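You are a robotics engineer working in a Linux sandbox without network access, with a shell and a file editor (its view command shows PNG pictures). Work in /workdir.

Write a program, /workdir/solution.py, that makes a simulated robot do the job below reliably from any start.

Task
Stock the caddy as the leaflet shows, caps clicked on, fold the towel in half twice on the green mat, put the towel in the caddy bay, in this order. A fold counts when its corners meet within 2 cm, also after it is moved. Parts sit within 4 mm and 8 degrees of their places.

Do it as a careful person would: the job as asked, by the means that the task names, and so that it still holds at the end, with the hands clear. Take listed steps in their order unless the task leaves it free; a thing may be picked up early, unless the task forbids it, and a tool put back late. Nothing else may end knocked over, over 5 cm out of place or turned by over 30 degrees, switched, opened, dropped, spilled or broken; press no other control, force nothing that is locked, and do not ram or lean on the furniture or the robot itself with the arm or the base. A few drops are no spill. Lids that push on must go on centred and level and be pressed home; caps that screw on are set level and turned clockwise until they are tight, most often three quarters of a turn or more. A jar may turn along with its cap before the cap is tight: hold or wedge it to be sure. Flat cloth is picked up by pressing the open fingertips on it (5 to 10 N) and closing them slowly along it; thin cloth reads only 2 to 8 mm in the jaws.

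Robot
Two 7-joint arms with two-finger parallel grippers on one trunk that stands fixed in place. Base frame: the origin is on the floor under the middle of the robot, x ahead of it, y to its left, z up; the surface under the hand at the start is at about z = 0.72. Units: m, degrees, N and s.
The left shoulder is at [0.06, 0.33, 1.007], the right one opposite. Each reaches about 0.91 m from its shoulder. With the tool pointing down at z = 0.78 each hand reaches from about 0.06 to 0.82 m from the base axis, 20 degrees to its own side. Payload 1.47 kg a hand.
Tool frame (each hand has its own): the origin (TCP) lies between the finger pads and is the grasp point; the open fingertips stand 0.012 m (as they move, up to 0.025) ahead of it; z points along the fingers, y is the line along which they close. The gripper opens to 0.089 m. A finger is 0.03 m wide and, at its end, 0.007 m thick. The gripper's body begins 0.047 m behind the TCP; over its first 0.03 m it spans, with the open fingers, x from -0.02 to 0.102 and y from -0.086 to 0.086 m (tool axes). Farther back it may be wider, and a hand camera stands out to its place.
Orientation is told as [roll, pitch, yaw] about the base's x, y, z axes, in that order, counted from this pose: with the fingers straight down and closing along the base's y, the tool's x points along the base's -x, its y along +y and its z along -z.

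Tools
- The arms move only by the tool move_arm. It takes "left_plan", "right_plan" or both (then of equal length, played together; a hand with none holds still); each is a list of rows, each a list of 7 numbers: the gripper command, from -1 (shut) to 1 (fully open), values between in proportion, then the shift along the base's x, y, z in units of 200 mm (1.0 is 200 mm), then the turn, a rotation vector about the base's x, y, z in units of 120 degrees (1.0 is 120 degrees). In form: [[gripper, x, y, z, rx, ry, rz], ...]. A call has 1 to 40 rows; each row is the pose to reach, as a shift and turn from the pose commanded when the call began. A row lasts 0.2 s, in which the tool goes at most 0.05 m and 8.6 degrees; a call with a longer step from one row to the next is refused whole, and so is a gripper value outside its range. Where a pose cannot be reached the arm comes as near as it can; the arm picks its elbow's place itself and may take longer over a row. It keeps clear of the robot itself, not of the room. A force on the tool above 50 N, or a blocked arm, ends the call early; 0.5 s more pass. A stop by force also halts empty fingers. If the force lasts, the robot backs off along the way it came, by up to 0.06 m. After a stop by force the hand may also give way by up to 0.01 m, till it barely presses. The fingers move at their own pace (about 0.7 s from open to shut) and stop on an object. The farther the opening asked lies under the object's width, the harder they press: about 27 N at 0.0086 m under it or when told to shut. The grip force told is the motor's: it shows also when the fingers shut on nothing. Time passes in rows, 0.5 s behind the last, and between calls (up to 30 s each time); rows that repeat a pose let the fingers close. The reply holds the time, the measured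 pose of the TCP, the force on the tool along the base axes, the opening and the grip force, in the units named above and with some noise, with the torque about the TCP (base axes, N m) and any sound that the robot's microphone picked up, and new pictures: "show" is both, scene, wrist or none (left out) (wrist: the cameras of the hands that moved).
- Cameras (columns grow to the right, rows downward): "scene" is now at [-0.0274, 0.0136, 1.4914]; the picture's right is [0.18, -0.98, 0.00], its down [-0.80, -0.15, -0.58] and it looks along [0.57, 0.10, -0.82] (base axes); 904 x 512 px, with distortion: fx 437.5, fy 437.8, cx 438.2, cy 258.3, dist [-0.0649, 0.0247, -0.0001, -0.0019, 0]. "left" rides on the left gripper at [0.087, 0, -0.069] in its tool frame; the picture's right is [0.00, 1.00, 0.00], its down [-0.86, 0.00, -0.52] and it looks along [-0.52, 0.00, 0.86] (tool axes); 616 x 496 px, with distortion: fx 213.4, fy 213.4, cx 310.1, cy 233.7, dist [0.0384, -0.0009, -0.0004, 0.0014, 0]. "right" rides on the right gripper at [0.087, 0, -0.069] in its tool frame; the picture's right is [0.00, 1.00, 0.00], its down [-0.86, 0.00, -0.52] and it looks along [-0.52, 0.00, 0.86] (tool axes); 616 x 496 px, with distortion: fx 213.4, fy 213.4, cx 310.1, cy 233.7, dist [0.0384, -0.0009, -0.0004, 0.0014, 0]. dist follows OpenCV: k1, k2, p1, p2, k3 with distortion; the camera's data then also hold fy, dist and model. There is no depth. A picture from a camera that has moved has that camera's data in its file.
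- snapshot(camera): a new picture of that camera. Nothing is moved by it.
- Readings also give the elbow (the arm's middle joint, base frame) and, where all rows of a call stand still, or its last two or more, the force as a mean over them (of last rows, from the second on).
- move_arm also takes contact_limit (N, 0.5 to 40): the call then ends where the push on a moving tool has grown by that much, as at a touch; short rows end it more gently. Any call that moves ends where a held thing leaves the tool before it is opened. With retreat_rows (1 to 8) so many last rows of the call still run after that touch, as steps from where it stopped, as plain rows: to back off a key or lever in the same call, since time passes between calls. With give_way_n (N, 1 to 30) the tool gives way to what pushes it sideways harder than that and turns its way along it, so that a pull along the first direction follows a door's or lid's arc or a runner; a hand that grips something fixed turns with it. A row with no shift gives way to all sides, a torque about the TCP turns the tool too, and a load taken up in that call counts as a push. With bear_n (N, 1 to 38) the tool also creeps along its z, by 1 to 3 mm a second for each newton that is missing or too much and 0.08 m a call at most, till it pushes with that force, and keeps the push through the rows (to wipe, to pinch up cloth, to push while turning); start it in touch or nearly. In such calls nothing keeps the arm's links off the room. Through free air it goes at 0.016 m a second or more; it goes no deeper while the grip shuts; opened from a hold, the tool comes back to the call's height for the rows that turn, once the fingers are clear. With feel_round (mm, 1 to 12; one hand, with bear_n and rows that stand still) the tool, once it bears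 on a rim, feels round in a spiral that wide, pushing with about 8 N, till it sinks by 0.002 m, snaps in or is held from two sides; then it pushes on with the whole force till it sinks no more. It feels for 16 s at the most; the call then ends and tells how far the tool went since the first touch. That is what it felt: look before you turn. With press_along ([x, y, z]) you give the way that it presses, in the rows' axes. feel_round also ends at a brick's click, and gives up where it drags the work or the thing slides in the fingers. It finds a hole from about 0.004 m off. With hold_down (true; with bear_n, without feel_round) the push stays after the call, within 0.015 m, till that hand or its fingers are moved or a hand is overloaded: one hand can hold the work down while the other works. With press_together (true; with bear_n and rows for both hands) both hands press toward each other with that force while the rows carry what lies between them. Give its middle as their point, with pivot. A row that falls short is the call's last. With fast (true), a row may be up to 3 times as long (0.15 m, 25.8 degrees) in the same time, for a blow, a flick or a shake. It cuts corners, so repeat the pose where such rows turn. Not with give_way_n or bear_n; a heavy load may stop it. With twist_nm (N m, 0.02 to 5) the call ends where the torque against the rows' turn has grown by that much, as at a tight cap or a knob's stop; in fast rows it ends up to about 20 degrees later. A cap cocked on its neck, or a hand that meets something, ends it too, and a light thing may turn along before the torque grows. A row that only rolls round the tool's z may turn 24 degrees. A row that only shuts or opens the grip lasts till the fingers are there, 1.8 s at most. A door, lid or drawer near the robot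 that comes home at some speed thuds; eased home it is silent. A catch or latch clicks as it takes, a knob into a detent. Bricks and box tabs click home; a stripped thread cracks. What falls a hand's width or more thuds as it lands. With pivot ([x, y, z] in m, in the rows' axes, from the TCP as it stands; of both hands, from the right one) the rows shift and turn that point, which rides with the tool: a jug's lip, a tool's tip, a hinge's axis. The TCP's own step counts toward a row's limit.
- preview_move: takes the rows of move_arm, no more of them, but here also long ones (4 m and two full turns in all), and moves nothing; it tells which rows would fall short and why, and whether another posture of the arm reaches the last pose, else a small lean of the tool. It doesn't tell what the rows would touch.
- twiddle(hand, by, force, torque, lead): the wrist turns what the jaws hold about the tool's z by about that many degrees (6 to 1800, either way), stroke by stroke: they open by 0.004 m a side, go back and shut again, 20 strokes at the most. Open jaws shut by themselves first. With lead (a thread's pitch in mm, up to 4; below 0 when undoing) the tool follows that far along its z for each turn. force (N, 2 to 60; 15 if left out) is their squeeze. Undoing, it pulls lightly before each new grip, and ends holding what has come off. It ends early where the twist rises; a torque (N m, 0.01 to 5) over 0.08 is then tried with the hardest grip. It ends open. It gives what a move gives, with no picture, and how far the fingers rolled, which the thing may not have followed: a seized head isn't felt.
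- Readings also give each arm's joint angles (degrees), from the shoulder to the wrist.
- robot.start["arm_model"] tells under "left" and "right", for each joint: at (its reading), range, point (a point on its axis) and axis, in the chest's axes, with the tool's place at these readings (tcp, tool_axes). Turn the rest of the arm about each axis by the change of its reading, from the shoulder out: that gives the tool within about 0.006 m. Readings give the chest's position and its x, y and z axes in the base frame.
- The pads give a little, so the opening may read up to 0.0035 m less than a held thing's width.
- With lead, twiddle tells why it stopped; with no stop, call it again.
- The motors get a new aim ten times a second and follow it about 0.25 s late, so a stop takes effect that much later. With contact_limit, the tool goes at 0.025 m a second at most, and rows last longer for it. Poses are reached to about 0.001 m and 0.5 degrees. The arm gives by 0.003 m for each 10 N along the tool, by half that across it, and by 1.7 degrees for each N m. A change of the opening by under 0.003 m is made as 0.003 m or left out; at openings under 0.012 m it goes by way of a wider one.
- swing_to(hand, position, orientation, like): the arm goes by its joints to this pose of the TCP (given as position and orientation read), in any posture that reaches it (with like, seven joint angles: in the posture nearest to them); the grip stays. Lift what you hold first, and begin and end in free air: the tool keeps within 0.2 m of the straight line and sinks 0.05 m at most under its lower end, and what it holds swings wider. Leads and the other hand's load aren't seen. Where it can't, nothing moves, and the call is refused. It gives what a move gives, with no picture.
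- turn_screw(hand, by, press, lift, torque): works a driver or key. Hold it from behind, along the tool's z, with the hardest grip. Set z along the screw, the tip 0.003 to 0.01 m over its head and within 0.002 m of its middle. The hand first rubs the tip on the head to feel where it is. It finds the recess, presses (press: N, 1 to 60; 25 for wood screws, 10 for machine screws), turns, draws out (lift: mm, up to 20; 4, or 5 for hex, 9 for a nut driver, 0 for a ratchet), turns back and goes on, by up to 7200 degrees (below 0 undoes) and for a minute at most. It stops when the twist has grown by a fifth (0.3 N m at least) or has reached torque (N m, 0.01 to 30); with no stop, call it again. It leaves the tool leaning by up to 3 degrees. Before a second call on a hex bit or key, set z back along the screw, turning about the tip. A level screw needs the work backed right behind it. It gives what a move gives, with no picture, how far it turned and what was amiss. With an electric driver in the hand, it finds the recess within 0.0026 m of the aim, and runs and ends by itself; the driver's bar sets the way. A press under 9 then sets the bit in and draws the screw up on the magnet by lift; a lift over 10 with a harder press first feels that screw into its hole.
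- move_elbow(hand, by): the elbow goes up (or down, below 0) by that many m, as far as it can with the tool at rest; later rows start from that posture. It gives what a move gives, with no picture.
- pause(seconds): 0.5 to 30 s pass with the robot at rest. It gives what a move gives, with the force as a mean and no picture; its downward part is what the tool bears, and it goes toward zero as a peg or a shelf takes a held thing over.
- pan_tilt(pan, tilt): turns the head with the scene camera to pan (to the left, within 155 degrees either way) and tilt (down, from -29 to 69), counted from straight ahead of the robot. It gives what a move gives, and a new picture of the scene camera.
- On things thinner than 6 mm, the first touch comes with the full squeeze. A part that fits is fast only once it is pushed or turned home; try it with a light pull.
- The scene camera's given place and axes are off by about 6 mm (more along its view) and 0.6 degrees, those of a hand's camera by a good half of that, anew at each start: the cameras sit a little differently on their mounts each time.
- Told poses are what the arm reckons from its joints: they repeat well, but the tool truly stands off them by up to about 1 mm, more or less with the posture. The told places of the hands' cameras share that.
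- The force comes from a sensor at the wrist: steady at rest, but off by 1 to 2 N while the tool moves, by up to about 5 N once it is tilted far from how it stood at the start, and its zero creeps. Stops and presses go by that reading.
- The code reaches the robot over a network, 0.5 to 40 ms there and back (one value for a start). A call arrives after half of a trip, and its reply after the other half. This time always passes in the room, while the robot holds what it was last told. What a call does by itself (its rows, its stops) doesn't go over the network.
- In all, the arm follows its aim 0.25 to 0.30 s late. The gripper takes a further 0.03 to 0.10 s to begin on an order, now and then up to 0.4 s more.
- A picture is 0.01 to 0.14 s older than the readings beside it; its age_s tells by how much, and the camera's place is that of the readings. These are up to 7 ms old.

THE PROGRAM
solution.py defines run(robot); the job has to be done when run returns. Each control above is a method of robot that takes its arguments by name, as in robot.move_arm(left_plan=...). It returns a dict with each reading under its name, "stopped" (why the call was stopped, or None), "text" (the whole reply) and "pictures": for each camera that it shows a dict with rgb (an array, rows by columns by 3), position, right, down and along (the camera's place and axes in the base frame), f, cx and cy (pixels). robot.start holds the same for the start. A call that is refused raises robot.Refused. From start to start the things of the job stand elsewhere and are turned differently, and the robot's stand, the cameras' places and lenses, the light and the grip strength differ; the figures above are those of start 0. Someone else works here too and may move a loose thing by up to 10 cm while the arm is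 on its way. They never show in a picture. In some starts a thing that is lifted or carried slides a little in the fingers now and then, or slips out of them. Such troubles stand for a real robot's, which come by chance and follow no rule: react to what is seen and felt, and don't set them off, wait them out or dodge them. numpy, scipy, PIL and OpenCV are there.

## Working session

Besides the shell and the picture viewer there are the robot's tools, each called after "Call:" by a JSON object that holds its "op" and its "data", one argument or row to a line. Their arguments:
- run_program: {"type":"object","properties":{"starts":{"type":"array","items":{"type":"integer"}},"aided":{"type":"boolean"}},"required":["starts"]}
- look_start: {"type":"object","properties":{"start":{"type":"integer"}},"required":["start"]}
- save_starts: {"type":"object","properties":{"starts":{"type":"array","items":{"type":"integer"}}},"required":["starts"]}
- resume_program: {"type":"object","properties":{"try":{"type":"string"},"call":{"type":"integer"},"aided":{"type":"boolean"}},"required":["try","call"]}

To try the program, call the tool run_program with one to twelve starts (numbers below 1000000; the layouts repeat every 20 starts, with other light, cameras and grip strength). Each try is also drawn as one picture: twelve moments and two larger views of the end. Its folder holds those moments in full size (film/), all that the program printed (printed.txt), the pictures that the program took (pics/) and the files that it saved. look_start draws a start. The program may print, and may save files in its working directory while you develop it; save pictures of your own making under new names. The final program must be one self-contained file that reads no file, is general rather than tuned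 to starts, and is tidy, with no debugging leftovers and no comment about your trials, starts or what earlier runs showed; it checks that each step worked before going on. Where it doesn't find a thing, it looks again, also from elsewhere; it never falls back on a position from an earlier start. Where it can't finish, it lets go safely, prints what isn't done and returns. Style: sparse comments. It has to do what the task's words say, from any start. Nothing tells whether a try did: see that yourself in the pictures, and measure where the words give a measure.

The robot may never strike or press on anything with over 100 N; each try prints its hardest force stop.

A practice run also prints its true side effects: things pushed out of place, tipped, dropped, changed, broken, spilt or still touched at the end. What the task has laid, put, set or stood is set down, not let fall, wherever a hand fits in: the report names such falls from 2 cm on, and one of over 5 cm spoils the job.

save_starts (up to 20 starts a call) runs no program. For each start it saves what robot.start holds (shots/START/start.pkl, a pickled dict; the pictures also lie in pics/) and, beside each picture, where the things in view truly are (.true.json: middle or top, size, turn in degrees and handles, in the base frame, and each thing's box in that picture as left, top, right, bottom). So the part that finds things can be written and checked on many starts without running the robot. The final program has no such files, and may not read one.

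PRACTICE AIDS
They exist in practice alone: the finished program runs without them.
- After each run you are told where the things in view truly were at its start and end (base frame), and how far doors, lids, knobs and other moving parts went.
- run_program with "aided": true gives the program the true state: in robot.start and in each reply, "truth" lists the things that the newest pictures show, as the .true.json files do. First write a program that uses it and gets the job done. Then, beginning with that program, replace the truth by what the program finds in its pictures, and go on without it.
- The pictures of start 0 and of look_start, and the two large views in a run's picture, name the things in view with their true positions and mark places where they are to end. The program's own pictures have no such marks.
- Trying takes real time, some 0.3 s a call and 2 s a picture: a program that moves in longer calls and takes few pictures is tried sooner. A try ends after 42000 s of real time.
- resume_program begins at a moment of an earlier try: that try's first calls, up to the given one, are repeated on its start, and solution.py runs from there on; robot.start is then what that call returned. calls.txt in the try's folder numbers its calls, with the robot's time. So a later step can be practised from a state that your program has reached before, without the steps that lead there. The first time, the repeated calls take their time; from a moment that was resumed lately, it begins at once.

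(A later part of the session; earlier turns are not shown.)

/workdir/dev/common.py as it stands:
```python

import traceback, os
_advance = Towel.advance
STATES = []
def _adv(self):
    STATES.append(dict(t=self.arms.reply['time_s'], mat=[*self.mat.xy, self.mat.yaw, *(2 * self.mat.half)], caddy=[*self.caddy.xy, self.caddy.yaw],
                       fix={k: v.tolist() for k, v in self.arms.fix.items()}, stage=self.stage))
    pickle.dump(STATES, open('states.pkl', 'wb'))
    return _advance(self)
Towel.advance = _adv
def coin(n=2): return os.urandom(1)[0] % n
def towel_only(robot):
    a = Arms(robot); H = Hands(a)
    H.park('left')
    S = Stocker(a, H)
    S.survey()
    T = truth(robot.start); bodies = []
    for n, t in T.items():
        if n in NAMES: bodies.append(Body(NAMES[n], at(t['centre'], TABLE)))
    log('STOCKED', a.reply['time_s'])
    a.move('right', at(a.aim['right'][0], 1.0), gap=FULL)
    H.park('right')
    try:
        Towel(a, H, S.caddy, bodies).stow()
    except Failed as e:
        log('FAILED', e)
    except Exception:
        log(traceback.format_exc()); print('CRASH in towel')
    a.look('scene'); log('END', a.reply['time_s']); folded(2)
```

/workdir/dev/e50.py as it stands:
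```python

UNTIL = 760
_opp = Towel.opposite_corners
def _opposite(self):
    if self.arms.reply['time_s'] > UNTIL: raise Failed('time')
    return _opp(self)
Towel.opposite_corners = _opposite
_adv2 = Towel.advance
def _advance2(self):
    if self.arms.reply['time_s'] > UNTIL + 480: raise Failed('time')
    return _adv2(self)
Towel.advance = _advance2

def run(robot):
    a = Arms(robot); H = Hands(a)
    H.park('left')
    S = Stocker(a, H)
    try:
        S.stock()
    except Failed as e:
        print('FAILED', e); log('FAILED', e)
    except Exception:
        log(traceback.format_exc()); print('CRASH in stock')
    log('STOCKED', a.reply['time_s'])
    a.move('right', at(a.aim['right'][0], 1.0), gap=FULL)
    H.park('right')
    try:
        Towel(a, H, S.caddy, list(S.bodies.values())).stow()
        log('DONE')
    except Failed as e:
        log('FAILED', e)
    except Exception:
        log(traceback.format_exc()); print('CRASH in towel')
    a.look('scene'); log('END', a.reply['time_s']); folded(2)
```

```bash
cd /workdir && cat src/40_mat.py src/50_cloth.py; cat dev/ev.py dev/e50.py dev/common.py dev/dbg.py; cat dev/show.sh
```

```text
# ---------------------------------------------------------------- the mat and the towel in pictures

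class Mat:
    def __init__(self, x, y, yaw, depth, width):
        self.xy, self.yaw, self.half = np.array([x, y], float), float(yaw), np.array([depth, width]) / 2

    def world(self, uv):
        return self.xy + np.asarray(uv, float) @ turn2(self.yaw).T

    def local(self, xy):
        return (np.asarray(xy, float) - self.xy) @ turn2(self.yaw)

    def holds(self, points):
        return (np.abs(self.local(np.mean(points, 0))) < self.half - 0.03).all()


def channels(view):
    return cv2.split(cv2.GaussianBlur(view.rgb.astype(np.float32), (0, 0), 0.7) + 1)


def green_map(view):
    r, g, b = channels(view)
    return ramp(g / r, 1.15, 1.3) * ramp(g / b, 0.9, 1.0) * ramp(g, 15, 25)


def yellow_map(view):
    r, g, b = channels(view)
    return ramp(b / np.minimum(r, g), 0.62, 0.42) * ramp(g / r, 1.3, 1.15) * ramp(g / r, 0.55, 0.62) * ramp(g, 20, 30)


def largest_patch(mask):
    labels, count = ndimage.label(mask)
    return labels == 1 + np.bincount(labels.ravel(), minlength=2)[1:].argmax() if count else mask


def spot_mat(view):
    """The mat's rough place in a picture of the table, or None."""
    grid = level_grid((0.6, 0.2), (0.4, 0.6), 0.004, MAT)
    green = largest_patch(ndimage.binary_opening(view.sample(green_map(view), grid) > 0.5, iterations=3))
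    if green.sum() * 0.004 ** 2 < 0.05:
        return None
    centre, size, angle = cv2.minAreaRect(grid[green][:, :2].astype(np.float32))
    quarter = round(angle / 90)
    return Mat(*centre, angle - 90 * quarter, *(size[::-1] if quarter % 2 else size))


def mat_rims(view, mat, reach):
    """Pixels on the mat's edges, each with its edge's outward normal in the mat's axes."""
    grey, green = log_grey(view), green_map(view)
    offsets = np.linspace(-reach, reach, 25)
    pixels, normals = [], []
    for normal in np.array([(1, 0), (0, 1), (-1, 0), (0, -1)]):
        line = (normal + np.linspace(-0.95, 0.95, 40)[:, None] * normal[::-1]) * mat.half
        inner, outer = (view.sample(grey, lifted(mat.world(line[:, None] + (offsets + d)[:, None] * normal), MAT), 9)
                        for d in (-0.001, 0.001))
        offset, strength = peak_offsets(np.exp(outer) - np.exp(inner), offsets)
        rim = line + offset[:, None] * normal
        keep = (strength > 12) & (outer.max(1) < 8) & (view.sample(green, lifted(mat.world(rim - 0.006 * normal), MAT)) > 0.5)
        rim = view.project(lifted(mat.world(rim), MAT))
        keep &= in_sight(view, rim)
        pixels.append(rim[keep])
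        normals.append(np.tile(normal, (keep.sum(), 1)))
    return np.vstack(pixels), np.vstack(normals)


def fit_mat(views, mat):
    """Refine the mat and the mounting errors of the cameras in views {camera: [view, ...]} together."""
    prior = np.concatenate([[*mat.xy, mat.yaw, *(2 * mat.half)], *(seen[0].fix for seen in views.values())])
    spread = np.array([0.03, 0.03, 5, 0.03, 0.03] + [0.005, 0.005, 0.005, 0.009, 0.009, 0.009] * len(views))

    def unpack(values):
        return Mat(*values[:5]), [view.with_fix(fix) for fix, seen in zip(values[5:].reshape(-1, 6), views.values())
                                  for view in seen]

    def misfit(values, rims):
        mat, fixed = unpack(values)
        errors = [(mat.local(view.on_level(pixels, MAT)[:, :2]) * normals).sum(1) - np.abs(normals) @ mat.half
                  for view, (pixels, normals) in zip(fixed, rims) if len(pixels)]
        return np.concatenate([*errors, (values - prior) / spread * 0.001])

    state = prior
    for reach in (0.03, 0.012, 0.005, 0.003):
        mat, fixed = unpack(state)
        rims = [mat_rims(view, mat, reach) for view in fixed]
        state = optimize.least_squares(misfit, state, args=(rims,), loss='cauchy', f_scale=reach / 4, x_scale=spread,
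                                       max_nfev=15).x
    return Mat(*state[:5]), dict(zip(views, state[5:].reshape(-1, 6)))


def towel_in(view, centre, half, cell, z=MAT + 0.002):
    grid = level_grid(centre, half, cell, z)
    mask = (view.sample(yellow_map(view), grid) > 0.5) & in_sight(view, view.project(grid))
    return Outline(grid[largest_patch(ndimage.binary_opening(mask))][:, :2], cell, view.pos - z * UP)


class Outline:
    """The points of a level that the towel covers, as seen from eye (with its height over that level)."""

    def __init__(self, points, cell, eye):
        if len(points) * cell ** 2 < 2e-4:
            raise Missed('the towel is not where it was')
        self.points, self.cell, self.eye = points, cell, eye
        self.area = len(points) * cell ** 2

    def near(self, point, radius):
        return self.points[np.linalg.norm(self.points - point, axis=1) < radius]

    def angle(self, tip):
        """The angle that the cloth fills round a point."""
        return 360 * len(self.near(tip, 0.04)) * self.cell ** 2 / (math.pi * 0.04 ** 2)

    def tip(self, inward):
        """The outermost point against a compass direction, and the direction in which the cloth lies from it."""
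        points = self.points
        for _ in range(2):
            depth = points @ toward(inward)
            tip = points[depth < depth.min() + 0.004].mean(0)
            tip += toward(inward) * (depth.min() - tip @ toward(inward))
            points = self.near(tip, 0.045)
            inward += np.clip(wrap(heading(points.mean(0) - tip) - inward), -20, 20) if len(points) else 0
        return tip, inward

    def corner(self, outward, window):
        """The corner of the box round the last stretch of cloth toward a compass direction."""
        axes = turn2(outward - 45)
        coords = self.points @ axes
        return axes @ coords[(coords > coords[coords.sum(1).argmax()] - window).all(1)].max(0)

    def quad(self, axis, thick):
        """The figure of four straight edges that fits a towel so thick, lying roughly along a compass direction."""
        axis += (cv2.minAreaRect(self.points.astype(np.float32))[2] - axis + 45) % 90 - 45
        lines = []
        for normal in (axis + turn for turn in (0, 90, 180, 270)):
            out, along = (self.points @ turn2(normal)).T
            bins = np.linspace(*(along.min() + np.ptp(along) * np.array([0.12, 0.88])), 13)
            rim = [out[(along >= a) & (along < b)].max(initial=out.min()) for a, b in zip(bins, bins[1:])]
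            slope, offset = stats.siegelslopes(rim, (bins[1:] + bins[:-1]) / 2)
            offset -= thick * max(0, offset + slope * bins[6] - self.eye[:2] @ toward(normal)) / self.eye[2]
            lines.append((*(toward(normal) - np.clip(slope, -0.5, 0.5) * toward(normal + 90)),
                          offset + (slope - np.clip(slope, -0.5, 0.5)) * bins[6]))
        return Quad(np.array([np.linalg.solve(both[:, :2], both[:, 2]) for both in np.stack([lines, np.roll(lines, -1, 0)], 1)]), self)


class Quad:
    """Corners in the order front left, back left, back right, front right; the front is along the axis."""

    def __init__(self, corners, outline):
        self.corners, self.outline = corners, outline
        self.sides = np.linalg.norm(corners - np.roll(corners, -1, 0), axis=1)
        self.front, self.back = corners[[0, 3]], corners[[1, 2]]
        self.axis = heading(self.front.mean(0) - self.back.mean(0))

    def fits(self, lengths, widths, most_skew=0.035, most_gap=0.025):
        """Whether it is a rectangle with its sides in these ranges, filled to its corners."""
        skew = np.ptp(np.linalg.norm(self.corners[:2] - self.corners[2:], axis=1))
        gaps = [np.linalg.norm(self.outline.points - corner, axis=1).min() for corner in self.corners]
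        filled = self.outline.area / max(cv2.contourArea(self.corners.astype(np.float32)), 1e-6)
        log('   quad', self.corners.round(3).tolist(), 'sides', self.sides.round(3), 'skew %.3f' % skew, 'gaps', np.round(gaps, 3), 'filled %.3f' % filled)
        return (all(low < side < high for side, (low, high) in zip(self.sides, (lengths, widths) * 2))
                and skew < most_skew and max(gaps) < most_gap and abs(filled - 1.02) < 0.08)


def seam(view, centre, direction):
    """How plainly an edge that lies on more cloth runs in about a compass direction near a point."""
    grey, yellow, best = np.log(view.rgb[..., :2].astype(np.float32).mean(2) + 6), yellow_map(view), 0.0
    for angle in direction + np.arange(-18, 19, 2):
        grid = lifted(centre + level_grid((0, 0), 0.11, 0.0015, 0)[..., :2] @ turn2(angle).T, MAT + 0.003)
        inside = ndimage.minimum_filter(view.sample(yellow, grid) > 0.5, (41, 11), mode='constant')
        shade = ndimage.uniform_filter1d(view.sample(grey, grid), 41, axis=0)
        best = max(best, (np.minimum(np.roll(shade, 2, 1), np.roll(shade, -2, 1)) - shade)[inside].max(initial=0))
    return best


def top_corner(view, corner, outward, least):
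    """The top layer's corner, given the outline's; its edges throw thin shadows, of at least some contrast, on the layers below."""
    grey, yellow = np.log(view.rgb[..., :2].astype(np.float32).mean(2) + 6), yellow_map(view)
    depths, runs, slopes = np.arange(-0.012, 0.046, 0.0005), np.linspace(-0.016, 0.016, 45), np.linspace(-0.3, 0.3, 31)
    across, top = (depths[:, None] + slopes[:, None, None] * runs)[..., None], corner.copy()
    for turn in (-45, 45):
        grid = lifted(corner - across * toward(outward + turn) - (0.028 + runs[:, None]) * toward(outward - turn), MAT + 0.004)
        shade, inside = view.sample(grey, grid), ndimage.minimum_filter1d(view.sample(yellow, grid) > 0.5, 7, axis=1)
        steps = (np.tanh(10 * (np.roll(shade, -2, 1) - np.roll(shade, 1, 1))) * inside).mean(2)[:, :-2]
        seams = np.argwhere((steps == ndimage.maximum_filter(steps, (2 * len(slopes), 9))) & (steps > least))
        top -= max([0, *(depths[j] - 0.024 * slopes[i] for i, j in seams)]) * toward(outward + turn)
    return top


# ---------------------------------------------------------------- fingertip moves

TIP = 0.025
FINGER = 0.015


def gentle(poses):
    return all(np.linalg.norm(b[0] - a[0]) < 0.048 and (b[1] * a[1].inv()).magnitude() < math.radians(8.2)
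               for a, b in zip(poses, poses[1:]))


class Hands:
    """Moves of the fingertips. A stance is (tip, nose, pitch, roll): the compass direction of the hand's camera
    side, how far the fingers point that way, and how far to the left of it. The hands lean further where their
    reach needs it."""

    def __init__(self, arms):
        self.arms = arms
        self.bearing, self.parked = {}, set()

    def tip(self, hand):
        pos, rot = self.arms.aim[hand]
        return pos - rot.apply(UP) * TIP

    def pose(self, hand, tip, nose, pitch, roll=0):
        rot = lean(roll, nose + 90) * attitude(nose + 180, pitch)
        return self.eased(hand, tip + rot.apply(UP) * TIP, rot)

    def eased(self, hand, pos, rot):
        tip = pos - rot.apply(UP) * TIP
        home, axis = self.arms.chain[hand].shoulder - tip, rot.apply(UP)
        far = np.linalg.norm(home)
        least, most = np.arccos(np.clip((far ** 2 + 0.27 ** 2 - np.array([0.3, 0.695]) ** 2) / (2 * far * 0.27), -1, 0.97))
        angle = math.acos(axis @ home / far)
        rot = Rot.from_rotvec(unit(np.cross(home, axis)) * (np.clip(angle, least, most) - angle)) * rot
        return tip + rot.apply(UP) * TIP, rot

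    def enter(self, hand, tip, nose, pitch=0):
        arrived = self.arms.swing(hand, *self.pose(hand, np.array(tip, float), nose, pitch))
        if arrived:
            self.bearing[hand] = (nose, pitch, 0)
            self.parked.discard(hand)
        return arrived

    def park(self, hand):
        if hand not in self.parked and self.enter(hand, [0.3, SIDES[hand] * 0.55, 1.03], 0):
            self.parked.add(hand)
        return hand in self.parked

    def go(self, ways, step=0.04, gap=None, **options):
        """Follow ways {hand: [stance, ...]} of equal length together; a stance may be cut short."""
        arms = self.arms
        rows = {h: [(*arms.aim[h], None)] for h in ways}
        last = {h: (self.tip(h), *self.bearing[h]) for h in ways}
        for goals in zip(*ways.values()):
            goals = {h: (np.array(goal[0], float), *goal[1:], *last[h][len(goal):]) for h, goal in zip(ways, goals)}
            least = max(math.ceil(np.linalg.norm(goals[h][0] - last[h][0]) / step - 1e-6) for h in ways) or 1
            for count in range(least, least + 60):
                legs = {h: [self.pose(h, *(a + (b - a) * t for a, b in zip(last[h], goals[h])))
                            for t in np.arange(1, count + 1) / count] for h in ways}
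                if all(gentle(legs[h]) and gentle([self.pose(h, *last[h]), legs[h][0]]) for h in ways):
                    break
            for h in ways:
                if not gentle([rows[h][-1], legs[h][0]]):
                    legs[h] = arms.line(h, *legs[h][0], start=rows[h][-1]) + legs[h][1:]
                rows[h] += [(*leg[:2], arms.gap[h] if gap is None else gap) for leg in legs[h]]
            last = goals
        self.bearing.update({h: last[h][1:] for h in ways})
        return arms.play({h: rows[h][1:] for h in ways}, **options)

EVENTS = []
def rec(tag, **values):
    EVENTS.append(dict(tag=tag, t=TRUE.get('now'), c=own(), towel=TRUE.get('towel'), shot=len(SHOTS) - 1, **values))
    pickle.dump(EVENTS, open('events.pkl', 'wb'))
    c = own()
    if c is None: return
    mm = lambda v: (1000 * np.array(v)).round().astype(int).tolist()
    if tag == 'fold1':
        q = values['quad']; TRUE['top'], TRUE['low'] = ([int(np.linalg.norm(c[:, :2] - p, axis=1).argmin()) for p in q[k]] for k in ([0, 3], [1, 2]))
    if tag == 'even':
        log('   EVEN', TRUE['now'], 'seen', mm(values['shorts']), mm(values['aside']), 'true', mm((c[TRUE['low']] - c[TRUE['top']])[:, :2] @ turn2(values['axis'] - 90)), 'z', mm(c[TRUE['top'] + TRUE['low'], 2] - MAT))
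    if tag in ('square', 'bay'):
        p = c[[TRUE['low'][0], *TRUE['top'], TRUE['low'][1]]]; A = turn2(values['axis']); f = lambda q: mm((q - p[0, :2]) @ A)
        log('  ', tag.upper(), TRUE['now'], 'plies', f(p[1:, :2]), 'z', mm(p[:, 2] - MAT), 'max', mm(spatial.distance.pdist(p).max()), 'seen top', f(values['top']), 'corner', f(values['corner']), 'lowest', f(values['lowest']) if 'lowest' in values else '')
def mark(T, tag, cam='right', **values):
    a = T.arms
    for one in (HANDS if cam == 'both' else [cam] if cam else []): a.look(one)
    rec(tag, o=[a.opening(h) for h in HANDS], tips=[T.hands.tip(h) for h in HANDS], **values)
    c = own()
    if c is None: return
    p = c[[TRUE['low'][0], *TRUE['top'], TRUE['low'][1]]]
    A = turn2(heading(T.hands.tip('left')) * 0 + (T.lay + SLANT if tag in ('laid', 'released') else CREASE))
    log('  ', tag, a.reply['time_s'], 'max', round(1000 * spatial.distance.pdist(c).max()), 'plies', (1000 * (p[1:, :2] - p[0, :2]) @ A).round().astype(int).tolist(), 'z', (1000 * (p[:, 2] - MAT)).round().astype(int).tolist(), [a.opening(h) for h in HANDS], {k: round(float(v), 3) for k, v in values.items() if k in ('over', 'grip')},
< truncated lines 283-430 >
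...d_of(a, tag, cam='scene'):
    t = truth(a.robot.snapshot(camera=cam)).get('towel')
    if not t: return log(tag, 'no towel')
    c = np.array(t['own_corners']); d = c[:, None] - c[None]
    log(tag, 'mean', c.mean(0).round(3), 'rel', ((c - c.mean(0)) * 1000).round().astype(int).tolist(), 'max xy %.0f 3d %.0f' % (1000 * np.linalg.norm(d[..., :2], axis=2).max(), 1000 * np.linalg.norm(d, axis=2).max()), 'open', t['lies_open'], 'top', t['top_z'], 'o', a.opening('left'), a.opening('right'))
    return c
def start2(robot):
    a = resumed(robot); T = Towel(a); H = T.hands = hands_resumed(a)
    T.mat = Mat(0.5603, 0.2494, 0, 0.46, 0.40)
    a.fix.update(scene=np.array([0.0047, -0.0034, 0.0051, -0.0057, -0.0015, -0.0062]), left=np.array([0.0003, -0.0017, -0.0097, -0.0023, 0.006, 0.0031]), right=np.array([-0.0016, -0.0012, 0.0016, 0.0023, -0.0071, 0.0023]))
    return a, T, H

def own():
    t = TRUE.get('towel')
    return np.array(t['own_corners']) if t else None
def nearest(p):
    c = own()
    if c is None: return ''
    d = np.linalg.norm(c[:, :2] - p, axis=1); return f'true corner {d.argmin()} at {1000 * d.min():.0f} z {c[d.argmin(), 2]}'
def folded(folds):
    c = own()
    if c is None: return
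    d = 1000 * np.linalg.norm(c[:, None] - c[None], axis=2)
    log('   true', c.round(3).tolist(), 'open', TRUE['towel']['lies_open'], 'top', TRUE['towel']['top_z'], 'DIST', np.sort(d[np.triu_indices(4, 1)]).round().astype(int).tolist())
def stocked(caddy):
    s = Stocker.__new__(Stocker); s.caddy, s.bodies = caddy, {}
    for n in ORDER: s.bodies[n] = s.seat(n)
    return list(s.bodies.values())
#!/bin/bash
r=$1; shift
for s in "$@"; do echo "== $s"; grep -E "STOCKED|STEP|EVEN|beside|hem|SQUARE|pushed [0-9]|  out |shut|laid|released|BAY|MISSED|DONE|END|!!|quad|seams|tail" /workdir/runs/${r}_start$s/log.txt | sed -n '/STOCKED/,$p' | sed -E 's/quad \[\[.*\]\] /quad /; s/np.float64//g; s/\{\} //; s/true over $//; s/; the commanded pose.*//; s/true corner/c/g; s/, /,/g; s/^ +/ /' | cut -c1-170; done
```

```bash
cd /workdir && sed -n 298,312p src/60_towel.py; echo ------; cat dev/e50.py; echo -----; tail -5 dev/ev.py; echo -----; cat dev/dbg.py; echo ----; grep -n "def towel_only" -A25 dev/common.py; cat dev/mks.sh
```

```text
        self.both([pair(end + s * way, height, SPREAD + 90, span, AHEAD) for s, height in
                   ((0.34, 0.34), (0.32, 0.295), (0.24, 0.235), (0.14, 0.155), (0.04, 0.06), (0, 0.01))], step=0.03)
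        self.let_go(HANDS, 0.03)
        for inset, gaps in ((0.035, (0.03, 0.07)), (0.008, (0.02, 0.06))):
            self.press(pair(end + inset * 0.707 * way, 0, SPREAD + 90, span - inset * 1.414, UPRIGHT), 5, gaps=gaps)

    # Folding

    def fold_once(self, quad):
        """Pinch the middles of the long edges, so that the halves hang together, and lay them down."""
        seen, _ = self.sight({hand: (corner, quad.axis + 45 * side, quad.axis + 20 * side)
                              for (hand, side), corner in zip(SIDES.items(), quad.front)}, 0.06)
        line = heading(seen[0] - seen[1])
        ends = [corner + (LONG / 2 - 0.0025) * toward(line + 90) for corner in seen]
        self.both([pair(np.mean(ends, 0), 0.05, line, SHORT - 0.02, FACING)], gap=0.05)
------

UNTIL = 760
_opp = Towel.opposite_corners
def _opposite(self):
    if self.arms.reply['time_s'] > UNTIL: raise Failed('time')
    return _opp(self)
Towel.opposite_corners = _opposite
_adv2 = Towel.advance
def _advance2(self):
    if self.arms.reply['time_s'] > UNTIL + 480: raise Failed('time')
    return _adv2(self)
Towel.advance = _advance2

def run(robot):
    a = Arms(robot); H = Hands(a)
    H.park('left')
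    S = Stocker(a, H)
    try:
        S.stock()
    except Failed as e:
        print('FAILED', e); log('FAILED', e)
    except Exception:
        log(traceback.format_exc()); print('CRASH in stock')
    log('STOCKED', a.reply['time_s'])
    a.move('right', at(a.aim['right'][0], 1.0), gap=FULL)
    H.park('right')
    try:
        Towel(a, H, S.caddy, list(S.bodies.values())).stow()
        log('DONE')
    except Failed as e:
        log('FAILED', e)
    except Exception:
        log(traceback.format_exc()); print('CRASH in towel')
    a.look('scene'); log('END', a.reply['time_s']); folded(2)
-----
    if c is None: return
    p = c[[TRUE['low'][0], *TRUE['top'], TRUE['low'][1]]]
    A = turn2(heading(T.hands.tip('left')) * 0 + (T.lay + SLANT if tag in ('laid', 'released') else CREASE))
    log('  ', tag, a.reply['time_s'], 'max', round(1000 * spatial.distance.pdist(c).max()), 'plies', (1000 * (p[1:, :2] - p[0, :2]) @ A).round().astype(int).tolist(), 'z', (1000 * (p[:, 2] - MAT)).round().astype(int).tolist(), [a.opening(h) for h in HANDS], {k: round(float(v), 3) for k, v in values.items() if k in ('over', 'grip')},
        'true over', (1000 * np.array([T.overhang(q[:2]) for q in p])).round().astype(int).tolist() if tag in ('pushed', 'out', 'round') else '')
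-----

# ---- dev only
import pickle, time
def note(a, h, tag=''):
    r = a.reply
    keep = [l[:170] for l in r['text'].split('\n') if not l.startswith(('left_', 'right_', 'chest', 'head', 'time', 'left joints', 'right joints', 'stopped in row'))]
    log(tag, "t", r['time_s'], f"{r[h + '_position']} {r[h + '_orientation']} F{r[h + '_force']} o{r[h + '_opening']} g{r[h + '_grip_force']} q{[round(v) for v in r[h + '_joint angles']]}", 'STOP' if r['stopped'] else '', keep or '')
def truth(r):
    return {t['name']: t for t in r.get('truth', [])}
def tw(r):
    t = truth(r).get('towel')
    if t:
        c = np.array(t['own_corners'])
        log("   towel", t['own_corners'], 'open', t['lies_open'], 'top', t['top_z'], 'sides', np.round(np.linalg.norm(c - np.roll(c, 1, 0), axis=1), 3))
        return c
def brief(a, h, tag):
    r = a.reply
    log(f"{tag} {h[0]} t{r['time_s']} z{r[h+'_position'][2]} F{r[h+'_force']} o{r[h+'_opening']} g{r[h+'_grip_force']}", [l[:110] for l in r['text'].split('\n') if not l.startswith(('left_', 'right_', 'chest', 'head', 'time', 'left joints', 'right joints', 'stops so'))] or '')
def park(a, h):
    a.swing(h, np.array([0.3, a.chain[h].side * 0.55, 1.05]), attitude(180))
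def corners(a, cam='scene'):
    return tw(a.robot.snapshot(camera=cam))
MODEL = {'left': {'at': [31.41, -6.32, -2.9, 120.87, -0.37, 65.41, -151.31], 'range': [[-175.0, 175.0], [-116.0, 118.0], [-175.0, 175.0], [-3.0, 181.0], [-175.0, 175.0], [-95.0, 178.0], [-175.0, 175.0]], 'point': [[0.06, 0.33, 0.0], [0.06, 0.33, 0.0], [0.0325, 0.3468, 0.2912], [0.0783, 0.3219, 0.297], [0.3801, 0.1574, 0.2251], [0.3801, 0.1574, 0.2251], [0.4469, 0.1209, 0.1281]], 'axis': [[0.0, 0.0, -1.0], [0.5212, 0.8534, 0.0], [0.0939, -0.0573, -0.9939], [0.4777, 0.8785, -0.0056], [-0.7979, 0.4365, 0.4157], [0.48, 0.8773, 0.0002], [-0.0005, 0.0, 1.0]], 'slides': [False, False, False, False, False, False, False], 'tcp': [0.4469, 0.1209, -0.0217], 'tool_axes': [[-1.0, 0.0, -0.0005], [0.0, 1.0, 0.0], [0.0005, 0.0, -1.0]]}, 'right': {'at': [80.16, -31.32, -48.12, 124.14, -23.24, 78.9, -138.75], 'range': [[-175.0, 175.0], [-116.0, 118.0], [-175.0, 175.0], [-3.0, 181.0], [-175.0, 175.0], [-95.0, 178.0], [-175.0, 175.0]], 'point': [[0.06, -0.33, 0.0], [0.06, -0.33, 0.0], [0.034, -0.4801, 0.2503], [0.0776, -0.4573, 0.2685], [0.3607, -0.2496, 0.2726], [0.3607, -0.2496, 0.2726], [0.4179, -0.1995, 0.1756]], 'axis': [[0.0, 0.0, 1.0], [-0.9853, 0.171, 0.0], [-0.0889, -0.5122, 0.8543], [-0.5489, 0.7408, 0.3871], [0.7378, 0.6471, -0.1922], [-0.6594, 0.7518, -0.0002], [0.0003, 0.0, -1.0]], 'slides': [False, False, False, False, False, False, False], 'tcp': [0.4179, -0.1995, 0.0258], 'tool_axes': [[-1.0, -0.0001, -0.0003], [-0.0001, 1.0, 0.0], [0.0003, 0.0, -1.0]]}}
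LOG = []
def log(*args):
    with open('log.txt', 'a') as f: print(*args, file=f)
def resumed(robot):
    robot.start.setdefault('arm_model', MODEL)
    a = Arms(robot)
    for h in HANDS:
        a.gap[h] = 0 if a.opening(h) < 0.012 else a.opening(h)
    return a
def hands_resumed(a):
    H = Hands(a)
    for h in HANDS:
        r = a.aim[h][1]; nose = wrap(split(r)[1] + 180)
        f = lambda v: (r.inv() * lean(v[2], v[0] + 90) * attitude(v[0] + 180, v[1])).as_rotvec()
        H.bearing[h] = tuple(optimize.least_squares(f, [nose, 0, 0]).x.round(1))
    return H

_play = Arms.play
def _logged(self, ways, **options):
    ok = _play(self, ways, **options)
    if not ok and 'as much as was asked' not in self.reply['text'] or 'thud' in self.reply['text']: log('   !!', self.reply['time_s'], [l[:200] for l in self.reply['text'].split('\n') if not l.startswith(('left_', 'right_', 'chest', 'head', 'time', 'left joints', 'right joints', 'stops so'))], [[round(v) for v in self.reply[h + '_joint angles']] for h in ways])
    return ok
Arms.play = _logged
_swing = Arms.swing
def _swung(self, hand, pos, rot):
    ok = _swing(self, hand, pos, rot)
    if not ok: log('   !! swing failed', hand, np.round(pos, 3), rot.as_euler('xyz', degrees=True).round())
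    return ok
Arms.swing = _swung

NAMES={'air duster can':'can','wipes pot':'pot','blue spray bottle':'blue bottle','green spray bottle':'green bottle','swab tube':'swab tube','keyboard brush':'brush','label remover bottle':'remover','blue spray cap':'blue cap','green spray cap':'green cap','red spray cap':'red cap','teal pot lid':'lid'}
TRUE = {}
SHOTS = []
def _look(self, camera):
    r = dict(self.robot.snapshot(camera=camera), time_s=self.reply.get('time_s', 0))
    for n, t in truth(r).items():
        n = NAMES.get(n, n); old = TRUE.get(n)
        if old and 'centre' in t and n != 'towel' and np.linalg.norm(np.subtract(t['centre'], old['centre'])) > 0.004 and n != TRUE.get('held'):
            log('  ## MOVED', n, old['centre'], '->', t['centre'], 'tilt', t.get('tilt'), 'yaw', old['yaw'], t['yaw'], 'between', old['t'], r['time_s'])
        TRUE[n] = dict(t, t=r['time_s'])
    TRUE['now'] = r['time_s']
    p = r['pictures'][camera]
    SHOTS.append(dict(camera=camera, t=r['time_s'], fix=self.fix[camera].copy(), truth=truth(r), gap=self.opening(camera) if camera in HANDS else None,
                      pose={h: (self.pose(h)[0], self.pose(h)[1].as_matrix()) for h in HANDS}))
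    pickle.dump(SHOTS, open('shots.pkl', 'wb'))
    return View(p, self.fix[camera], self.opening(camera) if camera in HANDS else None)
Arms.look = _look
def off(body):
    t = TRUE.get(body.name)
    if not t: return 'no truth'
    e = (body.point(body.shape.height / 2) - t['centre']) * 1000
    return f"[{e[0]:.1f} {e[1]:.1f} {e[2]:.1f} tilt {t['tilt']}{'' if t['t'] == TRUE['now'] else ' OLD'}]"

_pick = Stocker.pick
def _picked(self, body, *args):
    TRUE['held'] = None
    _pick(self, body, *args)
    TRUE['held'] = body.name
Stocker.pick = _picked

def spread_of(a, tag, cam='scene'):
    t = truth(a.robot.snapshot(camera=cam)).get('towel')
    if not t: return log(tag, 'no towel')
    c = np.array(t['own_corners']); d = c[:, None] - c[None]
    log(tag, 'mean', c.mean(0).round(3), 'rel', ((c - c.mean(0)) * 1000).round().astype(int).tolist(), 'max xy %.0f 3d %.0f' % (1000 * np.linalg.norm(d[..., :2], axis=2).max(), 1000 * np.linalg.norm(d, axis=2).max()), 'open', t['lies_open'], 'top', t['top_z'], 'o', a.opening('left'), a.opening('right'))
    return c
def start2(robot):
    a = resumed(robot); T = Towel(a); H = T.hands = hands_resumed(a)
    T.mat = Mat(0.5603, 0.2494, 0, 0.46, 0.40)
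    a.fix.update(scene=np.array([0.0047, -0.0034, 0.0051, -0.0057, -0.0015, -0.0062]), left=np.array([0.0003, -0.0017, -0.0097, -0.0023, 0.006, 0.0031]), right=np.array([-0.0016, -0.0012, 0.0016, 0.0023, -0.0071, 0.0023]))
    return a, T, H

def own():
    t = TRUE.get('towel')
    return np.array(t['own_corners']) if t else None
def nearest(p):
    c = own()
    if c is None: return ''
    d = np.linalg.norm(c[:, :2] - p, axis=1); return f'true corner {d.argmin()} at {1000 * d.min():.0f} z {c[d.argmin(), 2]}'
def folded(folds):
    c = own()
    if c is None: return
    d = 1000 * np.linalg.norm(c[:, None] - c[None], axis=2)
    log('   true', c.round(3).tolist(), 'open', TRUE['towel']['lies_open'], 'top', TRUE['towel']['top_z'], 'DIST', np.sort(d[np.triu_indices(4, 1)]).round().astype(int).tolist())
def stocked(caddy):
    s = Stocker.__new__(Stocker); s.caddy, s.bodies = caddy, {}
    for n in ORDER: s.bodies[n] = s.seat(n)
    return list(s.bodies.values())
----
12:def towel_only(robot):
13-    a = Arms(robot); H = Hands(a)
14-    H.park('left')
15-    S = Stocker(a, H)
16-    S.survey()
17-    T = truth(robot.start); bodies = []
18-    for n, t in T.items():
19-        if n in NAMES: bodies.append(Body(NAMES[n], at(t['centre'], TABLE)))
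20-    log('STOCKED', a.reply['time_s'])
21-    a.move('right', at(a.aim['right'][0], 1.0), gap=FULL)
22-    H.park('right')
23-    try:
24-        Towel(a, H, S.caddy, bodies).stow()
25-    except Failed as e:
26-        log('FAILED', e)
27-    except Exception:
28-        log(traceback.format_exc()); print('CRASH in towel')
29-    a.look('scene'); log('END', a.reply['time_s']); folded(2)
#!/bin/bash
cd /workdir; cat src/[0-8]*.py dev/dbg.py dev/common.py "$@" > solution.py; python3 -c "import ast;ast.parse(open('solution.py').read())"; python3 -m pyflakes solution.py 2>/dev/null | grep undefined; wc -l solution.py
```

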